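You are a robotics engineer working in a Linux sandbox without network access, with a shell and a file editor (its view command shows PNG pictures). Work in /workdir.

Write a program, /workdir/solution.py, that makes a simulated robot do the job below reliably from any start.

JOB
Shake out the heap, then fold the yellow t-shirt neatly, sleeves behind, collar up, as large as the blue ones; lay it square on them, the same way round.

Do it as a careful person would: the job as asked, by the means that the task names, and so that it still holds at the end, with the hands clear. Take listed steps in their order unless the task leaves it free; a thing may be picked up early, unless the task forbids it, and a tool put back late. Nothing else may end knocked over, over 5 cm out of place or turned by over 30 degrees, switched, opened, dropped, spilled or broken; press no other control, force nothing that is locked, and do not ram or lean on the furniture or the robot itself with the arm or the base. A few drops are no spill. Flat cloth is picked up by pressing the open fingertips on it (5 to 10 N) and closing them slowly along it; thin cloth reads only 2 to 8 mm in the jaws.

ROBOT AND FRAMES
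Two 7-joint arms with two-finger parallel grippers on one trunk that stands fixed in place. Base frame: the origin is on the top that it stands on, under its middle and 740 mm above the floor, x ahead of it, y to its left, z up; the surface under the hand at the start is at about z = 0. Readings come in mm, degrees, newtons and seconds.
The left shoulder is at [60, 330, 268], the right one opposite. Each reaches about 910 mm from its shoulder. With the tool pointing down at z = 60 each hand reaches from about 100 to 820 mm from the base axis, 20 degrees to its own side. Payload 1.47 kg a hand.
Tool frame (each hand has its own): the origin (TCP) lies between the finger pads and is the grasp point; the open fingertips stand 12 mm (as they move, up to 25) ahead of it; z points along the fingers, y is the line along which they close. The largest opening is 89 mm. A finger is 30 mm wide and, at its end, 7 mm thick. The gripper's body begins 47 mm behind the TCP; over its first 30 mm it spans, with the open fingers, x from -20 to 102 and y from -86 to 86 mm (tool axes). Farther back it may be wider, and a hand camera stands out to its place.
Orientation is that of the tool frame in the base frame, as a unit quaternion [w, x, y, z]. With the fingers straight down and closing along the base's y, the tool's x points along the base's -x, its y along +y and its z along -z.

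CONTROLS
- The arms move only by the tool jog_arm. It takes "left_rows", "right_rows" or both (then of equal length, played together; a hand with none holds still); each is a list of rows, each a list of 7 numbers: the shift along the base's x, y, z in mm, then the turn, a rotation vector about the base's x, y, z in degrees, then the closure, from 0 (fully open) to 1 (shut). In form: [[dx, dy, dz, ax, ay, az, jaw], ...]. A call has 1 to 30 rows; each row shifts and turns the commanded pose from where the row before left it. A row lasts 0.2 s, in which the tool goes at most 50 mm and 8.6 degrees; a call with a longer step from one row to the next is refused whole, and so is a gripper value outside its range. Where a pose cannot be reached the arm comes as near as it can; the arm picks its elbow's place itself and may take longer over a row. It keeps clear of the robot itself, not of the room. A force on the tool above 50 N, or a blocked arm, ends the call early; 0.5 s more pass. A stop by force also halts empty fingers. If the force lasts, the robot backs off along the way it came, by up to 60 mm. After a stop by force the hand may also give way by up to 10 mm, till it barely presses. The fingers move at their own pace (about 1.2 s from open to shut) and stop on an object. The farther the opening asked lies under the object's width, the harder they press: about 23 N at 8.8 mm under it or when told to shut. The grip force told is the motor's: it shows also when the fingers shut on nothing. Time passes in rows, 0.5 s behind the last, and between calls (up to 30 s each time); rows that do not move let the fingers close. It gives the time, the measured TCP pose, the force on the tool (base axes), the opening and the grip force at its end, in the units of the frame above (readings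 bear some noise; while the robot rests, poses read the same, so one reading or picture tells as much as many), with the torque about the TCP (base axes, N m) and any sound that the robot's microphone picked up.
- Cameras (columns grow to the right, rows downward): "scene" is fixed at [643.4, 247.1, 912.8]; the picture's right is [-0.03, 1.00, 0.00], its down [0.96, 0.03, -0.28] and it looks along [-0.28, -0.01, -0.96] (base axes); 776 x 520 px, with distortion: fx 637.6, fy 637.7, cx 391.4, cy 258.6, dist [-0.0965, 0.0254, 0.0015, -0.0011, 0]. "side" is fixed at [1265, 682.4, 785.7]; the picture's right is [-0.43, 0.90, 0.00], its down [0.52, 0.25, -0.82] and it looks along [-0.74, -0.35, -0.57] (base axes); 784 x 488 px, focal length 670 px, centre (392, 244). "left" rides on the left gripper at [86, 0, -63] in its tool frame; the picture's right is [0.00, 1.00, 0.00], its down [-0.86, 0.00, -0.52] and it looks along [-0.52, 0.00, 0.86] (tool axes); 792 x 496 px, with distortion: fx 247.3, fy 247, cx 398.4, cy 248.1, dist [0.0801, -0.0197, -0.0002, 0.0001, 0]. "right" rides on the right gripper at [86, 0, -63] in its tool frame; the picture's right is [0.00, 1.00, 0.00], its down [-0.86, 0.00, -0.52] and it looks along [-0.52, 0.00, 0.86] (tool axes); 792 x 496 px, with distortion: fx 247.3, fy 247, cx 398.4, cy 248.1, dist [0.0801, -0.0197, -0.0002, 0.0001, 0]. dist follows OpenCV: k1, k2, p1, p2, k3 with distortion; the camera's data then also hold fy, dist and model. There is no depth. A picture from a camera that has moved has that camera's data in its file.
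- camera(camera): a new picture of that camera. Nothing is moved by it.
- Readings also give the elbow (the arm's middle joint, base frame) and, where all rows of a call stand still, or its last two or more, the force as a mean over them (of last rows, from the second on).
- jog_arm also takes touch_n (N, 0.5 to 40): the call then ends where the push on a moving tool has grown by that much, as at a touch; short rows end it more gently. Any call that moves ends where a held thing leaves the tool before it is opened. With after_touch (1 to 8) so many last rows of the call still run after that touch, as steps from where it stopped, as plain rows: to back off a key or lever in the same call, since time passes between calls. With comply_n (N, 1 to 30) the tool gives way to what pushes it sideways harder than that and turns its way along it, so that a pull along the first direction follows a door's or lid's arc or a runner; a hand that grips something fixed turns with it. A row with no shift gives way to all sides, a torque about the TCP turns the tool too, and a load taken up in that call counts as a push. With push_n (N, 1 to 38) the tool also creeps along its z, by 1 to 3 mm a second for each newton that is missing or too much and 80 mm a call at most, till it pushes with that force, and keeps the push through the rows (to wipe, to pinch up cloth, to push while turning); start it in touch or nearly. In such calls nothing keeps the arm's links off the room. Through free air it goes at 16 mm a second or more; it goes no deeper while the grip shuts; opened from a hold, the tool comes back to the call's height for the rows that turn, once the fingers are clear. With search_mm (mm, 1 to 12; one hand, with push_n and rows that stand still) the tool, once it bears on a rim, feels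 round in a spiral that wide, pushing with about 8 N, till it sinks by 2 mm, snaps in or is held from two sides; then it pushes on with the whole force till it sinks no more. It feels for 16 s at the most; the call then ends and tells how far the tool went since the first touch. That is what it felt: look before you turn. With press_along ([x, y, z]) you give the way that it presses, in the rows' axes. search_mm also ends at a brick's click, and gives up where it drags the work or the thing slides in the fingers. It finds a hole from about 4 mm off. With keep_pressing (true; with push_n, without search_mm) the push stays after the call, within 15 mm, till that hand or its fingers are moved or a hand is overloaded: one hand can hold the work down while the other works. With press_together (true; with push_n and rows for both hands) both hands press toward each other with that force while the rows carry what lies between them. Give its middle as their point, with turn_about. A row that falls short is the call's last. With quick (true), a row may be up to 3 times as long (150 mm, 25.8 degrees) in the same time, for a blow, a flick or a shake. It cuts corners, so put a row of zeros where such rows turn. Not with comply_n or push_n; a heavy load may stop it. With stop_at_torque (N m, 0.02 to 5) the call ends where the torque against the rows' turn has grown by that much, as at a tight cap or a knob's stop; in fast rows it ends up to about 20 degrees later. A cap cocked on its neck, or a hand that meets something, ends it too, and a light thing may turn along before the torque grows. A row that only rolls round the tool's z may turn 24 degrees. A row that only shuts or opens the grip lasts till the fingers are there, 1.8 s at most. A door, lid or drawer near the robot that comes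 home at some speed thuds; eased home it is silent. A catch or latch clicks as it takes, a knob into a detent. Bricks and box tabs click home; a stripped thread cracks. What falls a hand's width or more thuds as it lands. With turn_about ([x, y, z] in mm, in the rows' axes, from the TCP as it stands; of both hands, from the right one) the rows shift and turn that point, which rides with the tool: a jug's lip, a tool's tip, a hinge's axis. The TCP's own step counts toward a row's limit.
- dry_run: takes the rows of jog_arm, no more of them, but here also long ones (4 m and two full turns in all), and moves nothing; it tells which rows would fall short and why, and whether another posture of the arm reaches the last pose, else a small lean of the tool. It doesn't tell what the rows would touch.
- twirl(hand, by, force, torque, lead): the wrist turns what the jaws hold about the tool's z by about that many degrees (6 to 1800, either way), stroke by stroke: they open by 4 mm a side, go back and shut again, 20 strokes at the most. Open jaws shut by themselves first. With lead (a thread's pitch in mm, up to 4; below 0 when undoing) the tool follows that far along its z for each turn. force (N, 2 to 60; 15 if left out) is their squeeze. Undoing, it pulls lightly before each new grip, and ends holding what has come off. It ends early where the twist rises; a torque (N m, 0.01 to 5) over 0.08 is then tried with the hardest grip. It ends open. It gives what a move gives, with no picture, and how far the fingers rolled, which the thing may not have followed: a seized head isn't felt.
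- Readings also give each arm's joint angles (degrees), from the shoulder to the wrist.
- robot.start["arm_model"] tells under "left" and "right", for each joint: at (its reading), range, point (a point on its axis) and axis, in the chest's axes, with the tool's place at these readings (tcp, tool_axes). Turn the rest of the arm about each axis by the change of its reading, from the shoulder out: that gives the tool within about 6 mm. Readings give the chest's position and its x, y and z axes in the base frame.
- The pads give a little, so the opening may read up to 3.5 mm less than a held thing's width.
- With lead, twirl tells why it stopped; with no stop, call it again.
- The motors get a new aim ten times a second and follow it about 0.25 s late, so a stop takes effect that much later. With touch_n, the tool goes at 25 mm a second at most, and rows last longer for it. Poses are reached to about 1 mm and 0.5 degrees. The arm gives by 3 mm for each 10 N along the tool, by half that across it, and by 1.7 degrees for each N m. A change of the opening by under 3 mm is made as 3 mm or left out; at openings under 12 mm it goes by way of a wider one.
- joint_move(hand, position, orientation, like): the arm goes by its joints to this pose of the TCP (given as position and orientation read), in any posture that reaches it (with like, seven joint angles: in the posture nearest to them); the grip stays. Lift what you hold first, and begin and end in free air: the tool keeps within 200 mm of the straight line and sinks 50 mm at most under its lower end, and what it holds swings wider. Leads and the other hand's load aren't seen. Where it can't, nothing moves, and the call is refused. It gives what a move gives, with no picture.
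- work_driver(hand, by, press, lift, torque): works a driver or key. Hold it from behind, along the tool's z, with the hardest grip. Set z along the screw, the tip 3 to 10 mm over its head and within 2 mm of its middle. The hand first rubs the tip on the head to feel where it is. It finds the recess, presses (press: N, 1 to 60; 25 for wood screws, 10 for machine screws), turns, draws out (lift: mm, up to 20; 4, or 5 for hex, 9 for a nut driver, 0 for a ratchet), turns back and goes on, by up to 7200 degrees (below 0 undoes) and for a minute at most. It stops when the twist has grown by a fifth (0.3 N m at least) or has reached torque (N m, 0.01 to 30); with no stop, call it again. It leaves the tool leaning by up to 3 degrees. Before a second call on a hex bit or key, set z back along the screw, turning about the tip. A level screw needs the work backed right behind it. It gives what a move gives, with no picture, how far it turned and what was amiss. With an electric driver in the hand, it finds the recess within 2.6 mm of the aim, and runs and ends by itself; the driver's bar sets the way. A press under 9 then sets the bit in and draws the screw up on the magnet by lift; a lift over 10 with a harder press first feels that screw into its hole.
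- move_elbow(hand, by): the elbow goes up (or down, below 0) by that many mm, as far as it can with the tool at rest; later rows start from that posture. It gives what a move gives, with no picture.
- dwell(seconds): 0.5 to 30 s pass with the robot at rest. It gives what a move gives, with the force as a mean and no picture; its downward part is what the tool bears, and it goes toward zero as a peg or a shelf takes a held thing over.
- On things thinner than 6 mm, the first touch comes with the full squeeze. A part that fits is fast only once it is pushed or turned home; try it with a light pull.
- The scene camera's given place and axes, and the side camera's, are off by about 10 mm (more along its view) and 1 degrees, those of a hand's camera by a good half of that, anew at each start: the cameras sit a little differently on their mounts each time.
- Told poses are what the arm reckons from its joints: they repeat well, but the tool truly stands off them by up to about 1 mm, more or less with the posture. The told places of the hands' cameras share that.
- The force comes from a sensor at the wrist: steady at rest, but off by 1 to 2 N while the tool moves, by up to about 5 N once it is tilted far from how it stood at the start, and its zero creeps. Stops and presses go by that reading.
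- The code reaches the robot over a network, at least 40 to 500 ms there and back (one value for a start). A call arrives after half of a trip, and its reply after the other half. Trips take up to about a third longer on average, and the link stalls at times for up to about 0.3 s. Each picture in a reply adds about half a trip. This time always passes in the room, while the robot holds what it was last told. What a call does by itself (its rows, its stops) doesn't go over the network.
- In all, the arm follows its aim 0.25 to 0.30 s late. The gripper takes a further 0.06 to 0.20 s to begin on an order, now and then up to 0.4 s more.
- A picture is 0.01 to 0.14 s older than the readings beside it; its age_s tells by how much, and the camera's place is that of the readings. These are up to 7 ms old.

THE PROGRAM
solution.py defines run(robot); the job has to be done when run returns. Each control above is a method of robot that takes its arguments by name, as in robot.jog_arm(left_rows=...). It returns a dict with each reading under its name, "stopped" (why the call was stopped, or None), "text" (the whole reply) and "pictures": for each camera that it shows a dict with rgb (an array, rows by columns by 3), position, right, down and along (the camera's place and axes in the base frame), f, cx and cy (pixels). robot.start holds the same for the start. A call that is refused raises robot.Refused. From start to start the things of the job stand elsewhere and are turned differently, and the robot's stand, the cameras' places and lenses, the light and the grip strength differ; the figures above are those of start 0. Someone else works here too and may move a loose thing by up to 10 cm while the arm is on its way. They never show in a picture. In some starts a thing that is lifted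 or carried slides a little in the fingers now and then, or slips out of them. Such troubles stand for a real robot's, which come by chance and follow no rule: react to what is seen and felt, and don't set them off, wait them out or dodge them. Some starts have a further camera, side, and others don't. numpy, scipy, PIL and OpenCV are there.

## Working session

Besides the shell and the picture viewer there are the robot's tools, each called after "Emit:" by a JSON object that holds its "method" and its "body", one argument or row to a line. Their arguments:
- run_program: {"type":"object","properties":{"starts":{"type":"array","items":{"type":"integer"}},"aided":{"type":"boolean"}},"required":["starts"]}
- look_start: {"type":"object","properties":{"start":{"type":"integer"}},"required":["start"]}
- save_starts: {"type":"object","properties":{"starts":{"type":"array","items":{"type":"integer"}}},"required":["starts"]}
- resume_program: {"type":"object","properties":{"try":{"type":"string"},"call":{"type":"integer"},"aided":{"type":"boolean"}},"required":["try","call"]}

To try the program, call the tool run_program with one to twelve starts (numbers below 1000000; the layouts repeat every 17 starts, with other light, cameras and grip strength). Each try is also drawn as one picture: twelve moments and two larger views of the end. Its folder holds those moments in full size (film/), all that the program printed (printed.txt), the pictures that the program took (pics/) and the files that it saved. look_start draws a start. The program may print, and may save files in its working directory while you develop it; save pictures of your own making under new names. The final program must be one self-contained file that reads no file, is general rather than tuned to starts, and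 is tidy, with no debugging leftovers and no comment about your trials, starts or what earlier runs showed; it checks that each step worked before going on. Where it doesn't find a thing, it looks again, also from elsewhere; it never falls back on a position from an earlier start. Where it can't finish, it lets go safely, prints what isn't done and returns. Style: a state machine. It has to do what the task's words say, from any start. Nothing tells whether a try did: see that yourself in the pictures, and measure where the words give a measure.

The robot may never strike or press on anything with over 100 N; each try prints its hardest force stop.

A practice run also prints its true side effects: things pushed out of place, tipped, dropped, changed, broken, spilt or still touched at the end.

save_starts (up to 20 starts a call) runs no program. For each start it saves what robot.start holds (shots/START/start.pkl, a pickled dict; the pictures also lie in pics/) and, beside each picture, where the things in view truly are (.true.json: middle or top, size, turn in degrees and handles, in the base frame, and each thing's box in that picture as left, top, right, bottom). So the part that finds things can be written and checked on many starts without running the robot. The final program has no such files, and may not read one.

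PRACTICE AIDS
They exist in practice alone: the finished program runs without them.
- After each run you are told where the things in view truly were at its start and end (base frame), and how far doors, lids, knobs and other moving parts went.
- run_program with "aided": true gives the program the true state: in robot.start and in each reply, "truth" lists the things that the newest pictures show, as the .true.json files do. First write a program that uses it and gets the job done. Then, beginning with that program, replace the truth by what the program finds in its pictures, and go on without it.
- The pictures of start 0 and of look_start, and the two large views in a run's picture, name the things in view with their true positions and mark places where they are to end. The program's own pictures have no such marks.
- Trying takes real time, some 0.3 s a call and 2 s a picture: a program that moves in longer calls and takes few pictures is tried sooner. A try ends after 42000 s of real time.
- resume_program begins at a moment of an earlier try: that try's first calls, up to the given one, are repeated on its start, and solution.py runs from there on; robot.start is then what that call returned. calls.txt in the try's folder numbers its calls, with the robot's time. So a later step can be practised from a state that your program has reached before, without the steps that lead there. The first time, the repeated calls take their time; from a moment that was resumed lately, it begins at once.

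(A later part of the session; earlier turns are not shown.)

View /tmp/m0.jpg

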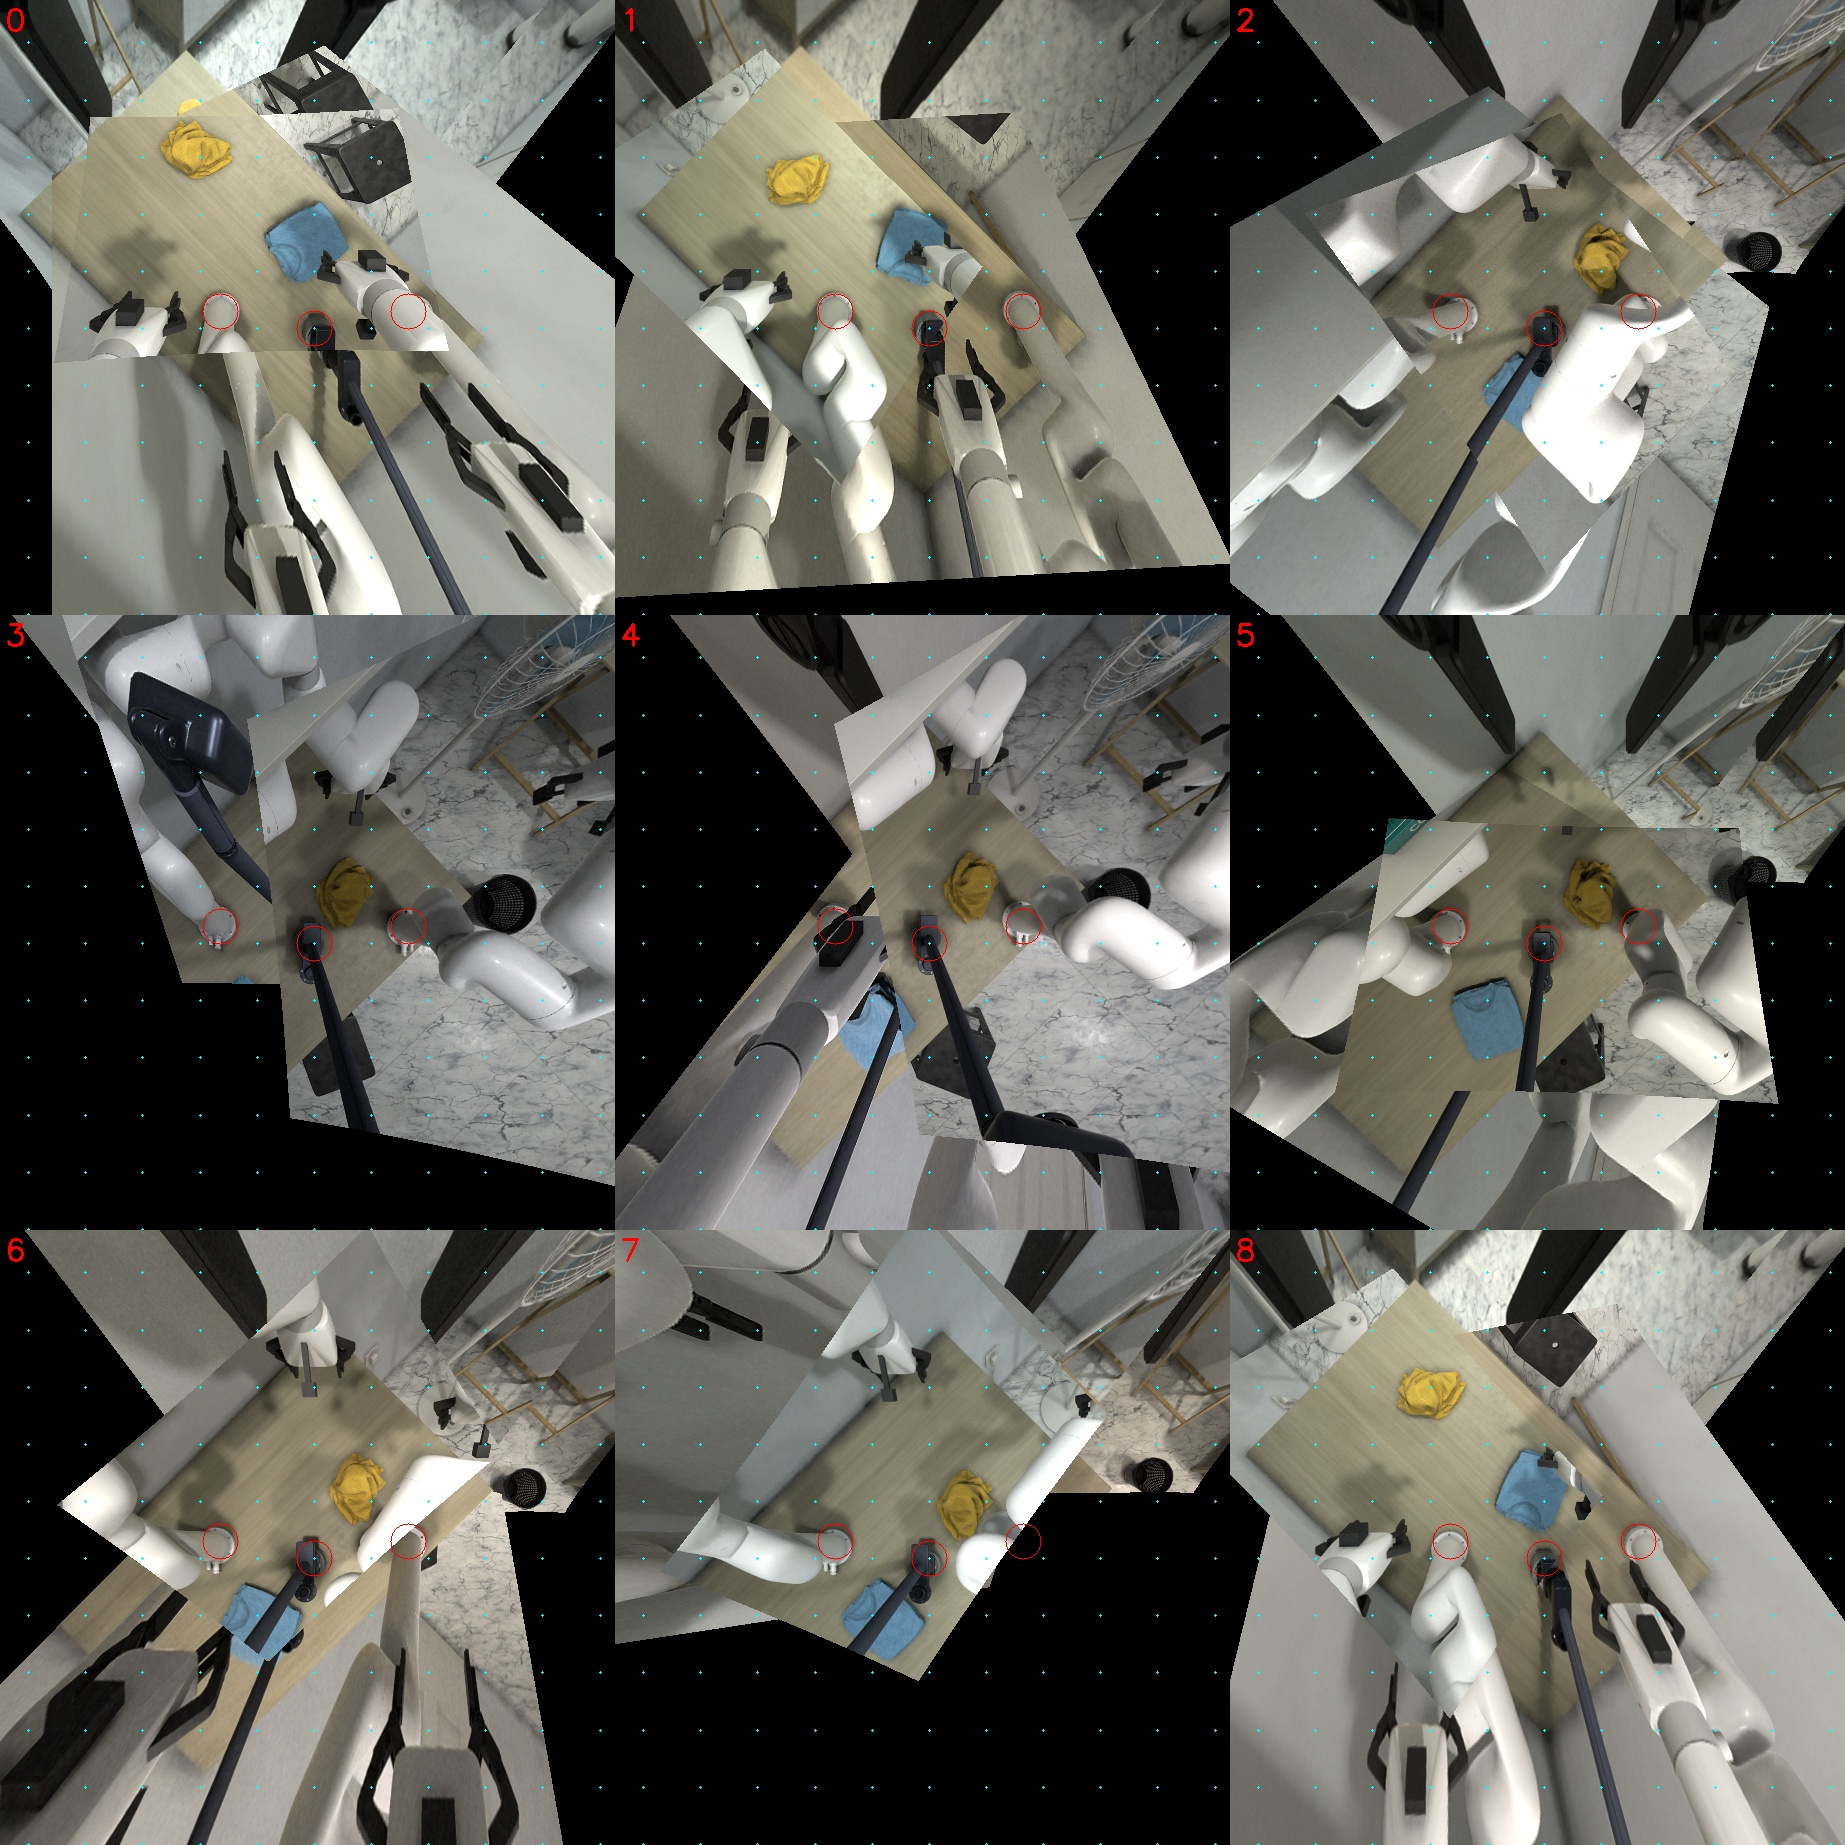

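View /tmp/m1.jpg

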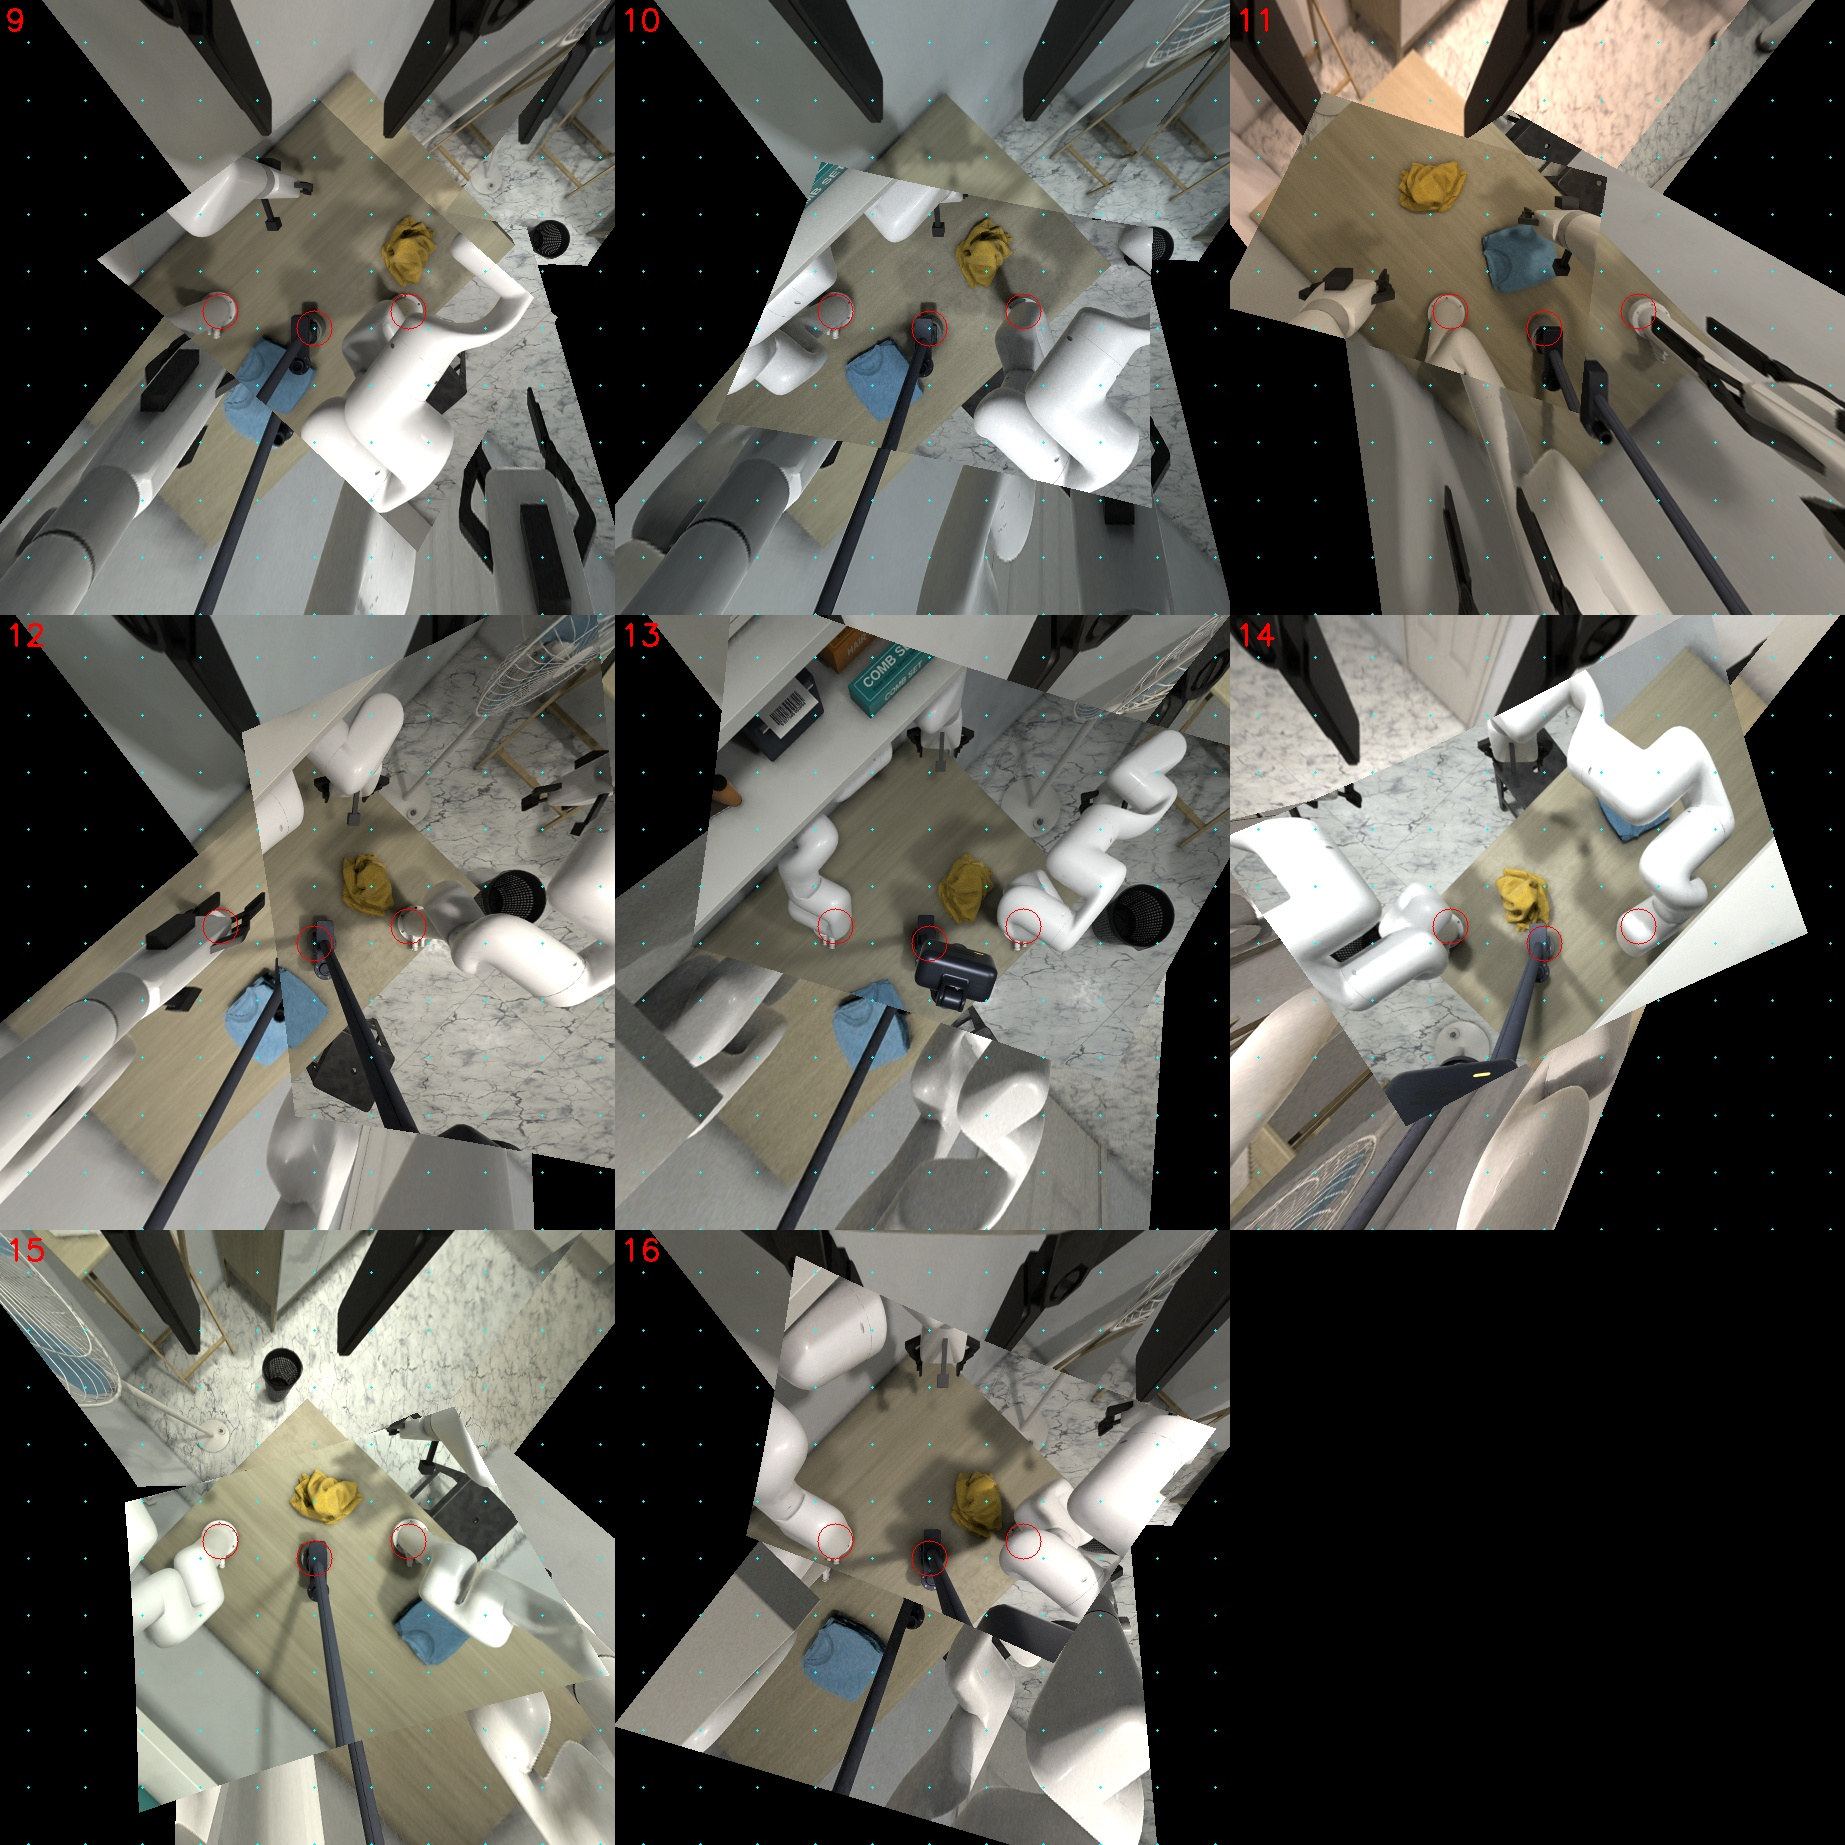

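```bash
cd /workdir; cat > solution.py <<'E'
import numpy as np, time, os, pickle
from scipy.spatial.transform import Rotation as Rot
def run(robot):
    st={'r':robot.start,'jaw':{'left':0,'right':0}}
    print(os.getcwd(), os.listdir('.'), os.path.exists('/workdir/dev'), os.cpu_count())
    def call(name,**k):
        t=time.time(); r=getattr(robot,name)(**k)
        if 'left_position' in r: st['r']=r
        print(name,'real %.1f'%(time.time()-t),'sim',r.get('time'),r['stopped'],list(r.get('pictures',{})),[ (h,r.get(h+'_position'),r.get(h+'_width'),r.get(h+'_force')) for h in('left','right')])
        for t in r.get('truth',[]) or []:
            if 'yellow' in str(t): print('    ',t)
        return r
    def go(h,p,jaw=None,step=40,**k):
        if jaw is not None: st['jaw'][h]=jaw
        d=np.array(p,float)-st['r'][h+'_position']; n=max(1,int(np.ceil(np.linalg.norm(d)/step)))
        return call('jog_arm',**{h+'_rows':[list(d/n)+[0,0,0,st['jaw'][h]]]*n},**k)
    print(robot.start['truth'])
    go('right',[330,-100,330])
    go('left',[520,458,200])
    go('left',[520,458,60])
    r=call('jog_arm',left_rows=[[0,0,0,0,0,0,1]]); st['jaw']['left']=1
    print(r['text'])
    go('left',[520,400,520])
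    call('camera',camera='side')
    call('camera',camera='scene')
    r=call('jog_arm',left_rows=[[0,0,-70,0,0,0,1],[0,0,0,0,0,0,1],[0,0,70,0,0,0,1],[0,0,0,0,0,0,1]]*2,quick=True)
    call('camera',camera='side')
    r=call('dwell',seconds=2)
    print(r['text'])
    call('camera',camera='right')
E
```

```text
(no output)
```

Emit:
{"method": "run_program", "body": {
  "starts": [1],
  "aided": true
}}

```text
start 1: the program ran to its end; ended at 20 s after 11 calls; force stops 0; side effects: child tee is still touched; picture: runs/002_start1/film.png
truly, at the start (base frame, mm): yellow t-shirt middle [520.0, 458.0, 35.0], its own corners (two of the hem, then the upper outer ends) [[588.0, 416.0, 2.0], [509.0, 435.0, 1.0], [551.0, 553.0, 1.0], [539.0, 365.0, 3.0]], the middle of its top edge [462.0, 547.0, 2.0], 18% lying open; folded blue t-shirt middle [287.0, 59.0, 31.0], turned 74.0 degrees; folded blue t-shirt middle [288.0, 55.0, 10.0], turned 71.0 degrees
truly, at the end (base frame, mm): yellow t-shirt middle [520.0, 415.0, 248.0], its own corners (two of the hem, then the upper outer ends) [[579.0, 426.0, 142.0], [520.0, 391.0, 243.0], [498.0, 444.0, 142.0], [567.0, 382.0, 91.0]], the middle of its top edge [442.0, 481.0, 188.0], 12% lying open; folded blue t-shirt middle [287.0, 59.0, 31.0], turned 74.0 degrees; folded blue t-shirt middle [288.0, 55.0, 10.0], turned 71.0 degrees
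.0, 248.0], 'corners': [[615.0, 462.0, 171.0], [429.0, 469.0, 180.0], [470.0, 348.0, 145.0], [604.0, 379.0, 178.0]], 'top_z': 384.0, 'own_corners': [[582.0, 430.0, 143.0], [520.0, 392.0, 244.0], [497.0, 443.0, 143.0], [569.0, 389.0, 93.0]], 'lies_open': 0.12, 'neck': [441.0, 478.0, 188.0]}
camera real 4.8 sim None None ['side'] [('left', None, None, None), ('right', None, None, None)]
     {'name': 'yellow t-shirt', 'centre': [520.0, 416.0, 248.0], 'corners': [[609.0, 463.0, 168.0], [429.0, 474.0, 182.0], [462.0, 351.0, 146.0], [613.0, 388.0, 182.0]], 'top_z': 383.0, 'own_corners': [[578.0, 427.0, 142.0], [519.0, 391.0, 243.0], [500.0, 446.0, 143.0], [566.0, 379.0, 91.0]], 'lies_open': 0.13, 'neck': [442.0, 482.0, 189.0]}
dwell real 64.9 sim 20.1 None [] [('left', [516.9, 418.5, 337.3], 14.1, [0.3, -0.3, -0.5]), ('right', [330.3, -99.7, 329.4], 89.0, [0.1, -0.1, -0.1])]
     {'name': 'yellow t-shirt', 'centre': [520.0, 415.0, 248.0], 'corners': [[611.0, 461.0, 168.0], [430.0, 472.0, 180.0], [465.0, 349.0, 145.0], [609.0, 382.0, 180.0]], 'top_z': 383.0, 'own_corners': [[579.0, 426.0, 142.0], [520.0, 391.0, 243.0], [498.0, 444.0, 142.0], [567.0, 382.0, 91.0]], 'lies_open': 0.12, 'neck': [442.0, 481.0, 188.0]}
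time: 20.1
left_position: [516.9, 418.5, 337.3]
left_orientation: [-0.002, -0.002, 1.0, -0.002]
left_force: [0.3, -0.3, -0.5]
left_mean force: [0.29, -0.27, -0.5]
left_ft_torque: [0.0, 0.04, 0.01]
left_width: 14.1
left_gripper_force: 21.3
left_joint angles: [-41.7, -2.9, 29.7, 101.7, 1.6, 81.0, 168.0]
left_elbow: [99.9, 330.8, 563.2]
right_position: [330.3, -99.7, 329.4]
right_orientation: [0.0, -0.001, 1.0, 0.0]
right_force: [0.1, -0.1, -0.1]
right_mean force: [0.16, -0.04, -0.09]
right_ft_torque: [0.02, 0.02, 0.0]
right_width: 89.0
right_gripper_force: 0.0
right_joint angles: [41.7, -24.1, -1.0, 123.7, -0.4, 80.4, -139.2]
right_elbow: [6.9, -378.1, 557.2]
chest position: [-0.1, -0.1, 268.0]
chest axes: [[1.0, 0.0, 0.0], [0.0, 1.0, 0.0], [0.0, 0.0, 1.0]]
hardest press of base, trunk or arm so far: 77 N
stops so far: 1
camera real 5.9 sim None None ['right'] [('left', None, None, None), ('right', None, None, None)]
     {'name': 'yellow t-shirt', 'centre': [520.0, 415.0, 248.0], 'corners': [[611.0, 461.0, 168.0], [430.0, 472.0, 180.0], [465.0, 349.0, 145.0], [609.0, 382.0, 180.0]], 'top_z': 383.0, 'own_corners': [[579.0, 426.0, 142.0], [520.0, 391.0, 243.0], [498.0, 444.0, 142.0], [567.0, 382.0, 91.0]], 'lies_open': 0.12, 'neck': [442.0, 481.0, 188.0]}
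```

```bash
cd /workdir; ls -R runs | head -60; cat runs/002_start1/calls.txt; cut -c1-330 runs/002_start1/printed.txt
```

```text
runs:
002_start1

runs/002_start1:
calls.txt
film
film.png
pics
printed.txt
solution.py

runs/002_start1/film:
00_0s.png
01_0s.png
02_6s.png
03_6s.png
04_13s.png
05_13s.png
06_15s.png
07_15s.png
08_20s.png
09_20s.png
10_20s.png
11_20s.png

runs/002_start1/pics:
000_left.json
000_left.png
000_right.json
000_right.png
000_scene.json
000_scene.png
000_side.json
000_side.png
008_side.json
008_side.png
009_scene.json
009_scene.png
011_side.json
011_side.png
014_right.json
014_right.png
1 1.8 s jog_arm
2 4.7 s jog_arm
3 6.2 s jog_arm
4 10.3 s jog_arm
5 13.1 s jog_arm
6 14.6 s camera
7 14.8 s camera
8 17.2 s jog_arm
9 17.4 s camera
10 20.1 s dwell
11 20.2 s camera
/workdir/runs/002_start1 ['.link', 'solution.py', 'printed.txt', 'pics'] True 2
[{'name': 'yellow t-shirt', 'centre': [520.0, 458.0, 35.0], 'corners': [[564.0, 563.0, 10.0], [451.0, 560.0, 4.0], [446.0, 400.0, 10.0], [584.0, 346.0, 3.0]], 'top_z': 129.0, 'own_corners': [[588.0, 416.0, 2.0], [509.0, 435.0, 1.0], [551.0, 553.0, 1.0], [539.0, 365.0, 3.0]], 'lies_open': 0.18, 'neck': [462.0, 547.0, 2.0]}, {'nam
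jog_arm real 3.8 sim 1.8 None [] [('left', [322.1, 453.4, 375.6], 89.0, [0.1, 0.0, 0.1]), ('right', [330.3, -100.5, 329.2], 89.0, [0.2, -0.1, -0.1])]
     {'name': 'yellow t-shirt', 'centre': [520.0, 458.0, 35.0], 'corners': [[564.0, 563.0, 10.0], [451.0, 560.0, 4.0], [446.0, 400.0, 10.0], [584.0, 346.0, 3.0]], 'top_z': 129.0, 'own_corners': [[588.0, 416.0, 2.0], [509.0, 435.0, 1.0], [551.0, 553.0, 1.0], [539.0, 365.0, 3.0]], 'lies_open': 0.18, 'neck': [462.0, 547.0, 2.0]}
jog_arm real 6.2 sim 4.7 None [] [('left', [519.7, 458.5, 200.3], 89.0, [0.1, -0.1, 0.2]), ('right', [330.4, -99.7, 329.4], 89.0, [0.2, -0.1, 0.1])]
     {'name': 'yellow t-shirt', 'centre': [520.0, 458.0, 35.0], 'corners': [[564.0, 563.0, 10.0], [451.0, 560.0, 4.0], [446.0, 400.0, 10.0], [584.0, 346.0, 3.0]], 'top_z': 129.0, 'own_corners': [[588.0, 416.0, 2.0], [509.0, 435.0, 1.0], [551.0, 553.0, 1.0], [539.0, 365.0, 3.0]], 'lies_open': 0.18, 'neck': [462.0, 547.0, 2.0]}
jog_arm real 17.0 sim 6.2 None [] [('left', [520.7, 458.6, 59.9], 89.0, [0.4, -0.1, 0.7]), ('right', [330.3, -99.7, 329.4], 89.0, [0.2, -0.2, 0.1])]
     {'name': 'yellow t-shirt', 'centre': [521.0, 460.0, 29.0], 'corners': [[601.0, 526.0, 5.0], [451.0, 560.0, 4.0], [446.0, 400.0, 10.0], [584.0, 346.0, 3.0]], 'top_z': 106.0, 'own_corners': [[588.0, 416.0, 2.0], [509.0, 435.0, 1.0], [552.0, 552.0, 1.0], [539.0, 365.0, 3.0]], 'lies_open': 0.18, 'neck': [462.0, 547.0, 2.0]}
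jog_arm real 249.7 sim 10.3 None [] [('left', [520.4, 457.8, 59.5], 14.1, [0.1, 0.5, 1.6]), ('right', [330.3, -99.7, 329.5], 89.0, [0.2, -0.1, 0.0])]
     {'name': 'yellow t-shirt', 'centre': [521.0, 453.0, 25.0], 'corners': [[598.0, 526.0, 6.0], [454.0, 554.0, 9.0], [445.0, 396.0, 10.0], [585.0, 346.0, 3.0]], 'top_z': 105.0, 'own_corners': [[592.0, 414.0, 2.0], [510.0, 433.0, 1.0], [551.0, 543.0, 1.0], [539.0, 364.0, 3.0]], 'lies_open': 0.17, 'neck': [460.0, 541.0, 2.0]}
time: 10.3
left_position: [520.4, 457.8, 59.5]
left_orientation: [0.001, -0.001, 1.0, 0.002]
left_force: [0.1, 0.5, 1.6]
left_mean force: [0.16, 0.12, 1.02]
left_ft_torque: [0.02, 0.03, 0.01]
left_width: 14.1
left_gripper_force: 21.9
left_joint angles: [-46.0, 19.3, 30.8, 126.2, -16.4, 38.0, 176.5]
left_elbow: [176.0, 412.0, 530.0]
right_position: [330.3, -99.7, 329.5]
right_orientation: [0.0, -0.001, 1.0, 0.0]
right_force: [0.2, -0.1, 0.0]
right_mean force: [0.19, -0.08, 0.03]
right_ft_torque: [0.01, 0.03, 0.0]
right_width: 89.0
right_gripper_force: 0.1
right_joint angles: [41.7, -24.1, -1.0, 123.7, -0.4, 80.4, -139.2]
right_elbow: [6.9, -378.1, 557.2]
left joints allow a turn about the tool's z of: [360.0, 0.0]
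chest position: [-0.1, -0.1, 268.0]
chest axes: [[1.0, 0.0, 0.0], [0.0, 1.0, 0.0], [0.0, 0.0, 1.0]]
jog_arm real 89.7 sim 13.1 stopped in row 10 (left hand): the arm was blocked (forearm on something outside); the commanded pose is now the measured one [] [('left', [518.4, 419.9, 349.8], 14.1, [0.6, 0.5, -1.2]), ('right', [330.4, -99.6, 329.4], 89.0, [0.3, 0.0, -0.2])]
     {'name': 'yellow t-shirt', 'centre': [522.0, 416.0, 262.0], 'corners': [[613.0, 454.0, 190.0], [438.0, 484.0, 203.0], [468.0, 344.0, 146.0], [599.0, 362.0, 243.0]], 'top_z': 395.0, 'own_corners': [[576.0, 417.0, 164.0], [520.0, 390.0, 257.0], [506.0, 448.0, 155.0], [568.0, 374.0, 105.0]], 'lies_open': 0.13, 'neck': [438.0, 
camera real 42.7 sim None None ['side'] [('left', None, None, None), ('right', None, None, None)]
     {'name': 'yellow t-shirt', 'centre': [520.0, 415.0, 250.0], 'corners': [[612.0, 455.0, 177.0], [435.0, 483.0, 192.0], [466.0, 345.0, 133.0], [596.0, 361.0, 229.0]], 'top_z': 383.0, 'own_corners': [[575.0, 417.0, 151.0], [519.0, 388.0, 244.0], [506.0, 449.0, 144.0], [565.0, 377.0, 92.0]], 'lies_open': 0.13, 'neck': [435.0, 4
camera real 7.3 sim None None ['scene'] [('left', None, None, None), ('right', None, None, None)]
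     {'name': 'yellow t-shirt', 'centre': [520.0, 415.0, 250.0], 'corners': [[611.0, 454.0, 177.0], [435.0, 482.0, 192.0], [466.0, 343.0, 133.0], [596.0, 360.0, 230.0]], 'top_z': 383.0, 'own_corners': [[575.0, 416.0, 151.0], [518.0, 388.0, 244.0], [504.0, 448.0, 143.0], [566.0, 375.0, 93.0]], 'lies_open': 0.13, 'neck': [435.0, 4
jog_arm real 62.7 sim 17.2 None [] [('left', [516.9, 418.6, 338.2], 14.1, [0.4, -0.1, -0.6]), ('right', [330.4, -99.7, 329.4], 89.0, [0.2, 0.0, -0.1])]
     {'name': 'yellow t-shirt', 'centre': [520.0, 416.0, 248.0], 'corners': [[615.0, 462.0, 171.0], [429.0, 469.0, 180.0], [470.0, 348.0, 145.0], [604.0, 379.0, 178.0]], 'top_z': 384.0, 'own_corners': [[582.0, 430.0, 143.0], [520.0, 392.0, 244.0], [497.0, 443.0, 143.0], [569.0, 389.0, 93.0]], 'lies_open': 0.12, 'neck': [441.0, 4
camera real 4.8 sim None None ['side'] [('left', None, None, None), ('right', None, None, None)]
     {'name': 'yellow t-shirt', 'centre': [520.0, 416.0, 248.0], 'corners': [[609.0, 463.0, 168.0], [429.0, 474.0, 182.0], [462.0, 351.0, 146.0], [613.0, 388.0, 182.0]], 'top_z': 383.0, 'own_corners': [[578.0, 427.0, 142.0], [519.0, 391.0, 243.0], [500.0, 446.0, 143.0], [566.0, 379.0, 91.0]], 'lies_open': 0.13, 'neck': [442.0, 4
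dwell real 64.9 sim 20.1 None [] [('left', [516.9, 418.5, 337.3], 14.1, [0.3, -0.3, -0.5]), ('right', [330.3, -99.7, 329.4], 89.0, [0.1, -0.1, -0.1])]
     {'name': 'yellow t-shirt', 'centre': [520.0, 415.0, 248.0], 'corners': [[611.0, 461.0, 168.0], [430.0, 472.0, 180.0], [465.0, 349.0, 145.0], [609.0, 382.0, 180.0]], 'top_z': 383.0, 'own_corners': [[579.0, 426.0, 142.0], [520.0, 391.0, 243.0], [498.0, 444.0, 142.0], [567.0, 382.0, 91.0]], 'lies_open': 0.12, 'neck': [442.0, 4
time: 20.1
left_position: [516.9, 418.5, 337.3]
left_orientation: [-0.002, -0.002, 1.0, -0.002]
left_force: [0.3, -0.3, -0.5]
left_mean force: [0.29, -0.27, -0.5]
left_ft_torque: [0.0, 0.04, 0.01]
left_width: 14.1
left_gripper_force: 21.3
left_joint angles: [-41.7, -2.9, 29.7, 101.7, 1.6, 81.0, 168.0]
left_elbow: [99.9, 330.8, 563.2]
right_position: [330.3, -99.7, 329.4]
right_orientation: [0.0, -0.001, 1.0, 0.0]
right_force: [0.1, -0.1, -0.1]
right_mean force: [0.16, -0.04, -0.09]
right_ft_torque: [0.02, 0.02, 0.0]
right_width: 89.0
right_gripper_force: 0.0
right_joint angles: [41.7, -24.1, -1.0, 123.7, -0.4, 80.4, -139.2]
right_elbow: [6.9, -378.1, 557.2]
chest position: [-0.1, -0.1, 268.0]
chest axes: [[1.0, 0.0, 0.0], [0.0, 1.0, 0.0], [0.0, 0.0, 1.0]]
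hardest press of base, trunk or arm so far: 77 N
stops so far: 1
camera real 5.9 sim None None ['right'] [('left', None, None, None), ('right', None, None, None)]
     {'name': 'yellow t-shirt', 'centre': [520.0, 415.0, 248.0], 'corners': [[611.0, 461.0, 168.0], [430.0, 472.0, 180.0], [465.0, 349.0, 145.0], [609.0, 382.0, 180.0]], 'top_z': 383.0, 'own_corners': [[579.0, 426.0, 142.0], [520.0, 391.0, 243.0], [498.0, 444.0, 142.0], [567.0, 382.0, 91.0]], 'lies_open': 0.12, 'neck': [442.0, 4
```

View /workdir/runs/002_start1/film.png

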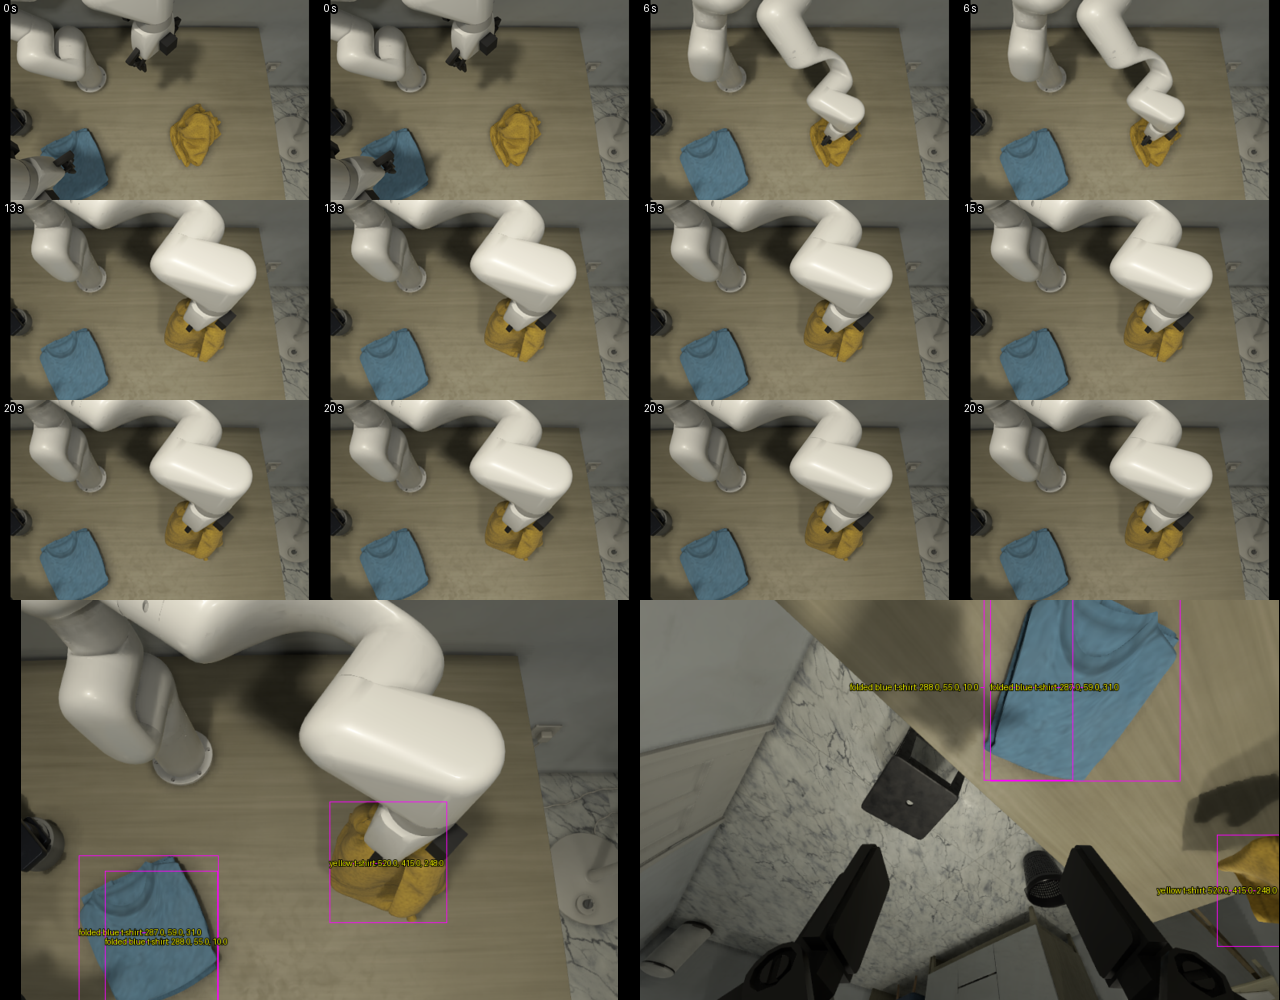

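View /tmp/a.png

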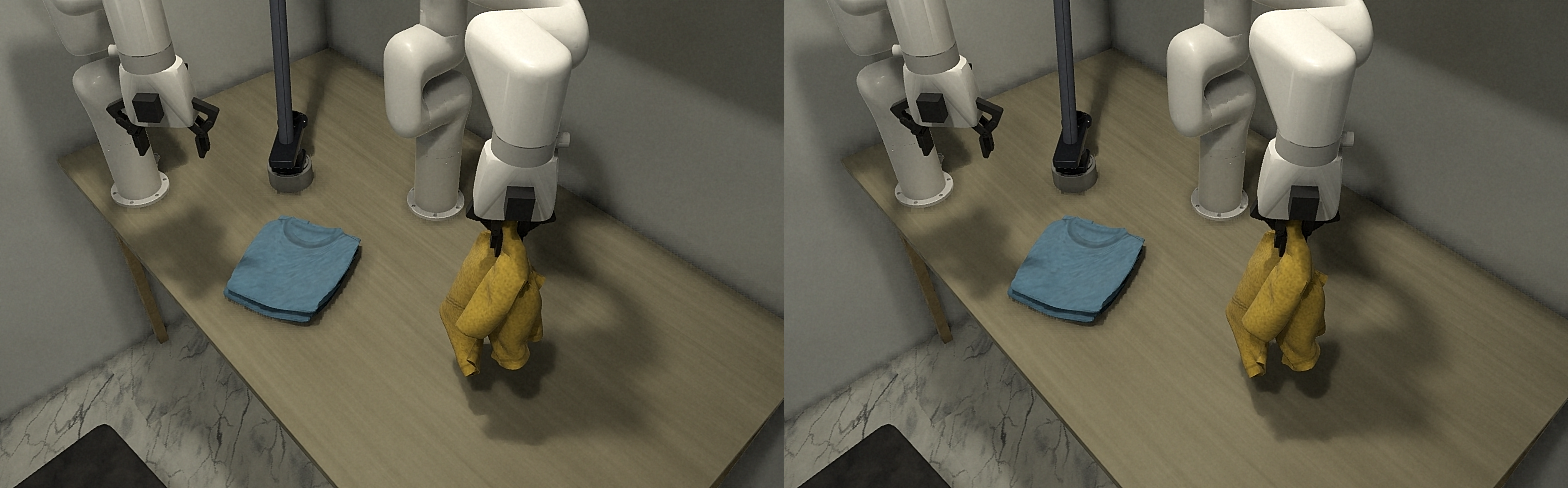

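```bash
cd /workdir; cat >> dev/core.py <<'E'
def start_id(robot):
    import glob
    for i in range(17):
        s=pickle.load(open(f'/workdir/shots/{i}/start.pkl','rb'))
        if np.abs(np.array(s['left_position'])-robot.start['left_position']).max()<2: return i
def down(xdeg,tilt=0,tdeg=0):
    R=frame([0,0,-1],dirv(xdeg))
    return Rot.from_rotvec(np.radians(tilt)*np.cross([0,0,-1],dirv(tdeg))).as_matrix()@R
def jmove(b,h,p,R):
    a=b.arm[h]; rng=np.random.default_rng(0)
    d=np.array(p)-a.pt[0]; az=np.arctan2(d[1],d[0])*a.ax[0,2]
    q0=np.array([az,0,0,2,0,1,0])+rng.normal(size=(60,7))*[.2,.4,.2,.4,.6,.6,1.5]
    q,e=a.ik(q0,np.array(p,float),R,60)
    c=e*10+np.abs(q[:,2])+np.abs(q[:,4])*.5+np.abs(q[:,6])*.2+np.abs(q[:,0]-az)
    i=np.argmin(c); print('like',np.degrees(q[i]).round(),e[i])
    return b.call('joint_move',hand=h,position=[float(x) for x in p],orientation=matq(R),like=np.degrees(q[i]).tolist())
E
cat > solution.py <<'E'
import sys; sys.path.insert(0,'/workdir/dev')
from core import *
def survey(b,h,p,dirs):
    b.move({h:(p,)})
    for p2,a in dirs:
        b.move({h:(p2,down(180+a,80,a))}); b.look(h); b.look('scene'); b.look('side')
def run(robot):
    i=start_id(robot); b=Bot(robot); print('start',i)
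    if i==0: survey(b,'right',[450,-100,380],[([450,-100,380],60),([330,50,400],100),([250,-50,400],135)])
    elif i==5: survey(b,'right',[420,-450,380],[([450,-400,380],20),([400,-330,400],60),([300,-250,400],110)])
    elif i==14: survey(b,'left',[400,300,380],[([450,250,400],-50),([380,150,400],-100)])
    elif i==15: survey(b,'right',[420,-250,380],[([400,-200,380],60),([300,-150,400],110)])
    else:
        t=b.shirt(); c=np.array(t['centre'],float); k=np.array(t['own_corners'][2],float)
        out=unit((k-c)*[1,1,0]); a=np.degrees(np.arctan2(out[1],out[0]))
        g=k-out*15; z=14
        if i in(2,6): a+=90
        if i==10: g=c
        v=g-[60,-330,0]; az=np.degrees(np.arctan2(v[1],v[0])); a=az+(a-az+90)%180-90
        print(t,g,a,az)
        b.move({'left':([330,120,250],)})
        jmove(b,'right',[g[0],g[1],220],down(a))
        b.look('right')
        if i==10:
            b.move({'right':([g[0],g[1],105],None,0)})
            b.move({'right':(None,None,1),'n':6})
        else:
            b.move({'right':([g[0],g[1],100],None,.45)},{'right':([g[0],g[1],26],)})
            b.look('right')
            b.move({'right':(None,None,1),'n':8},push_n=7)
        print(b.r['text'])
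        b.look('right')
        b.move({'right':([g[0],g[1],250],)},{'right':([400,-380,620],down(0,45,0))})
        print(b.shirt())
        b.look('side'); b.look('scene')
        b.call('jog_arm',right_rows=[[0,0,-90,0,0,0,1],[0,0,90,0,0,0,1]]*3,quick=True)
        print(b.shirt())
        b.look('side')
E
```

```text
(no output)
```

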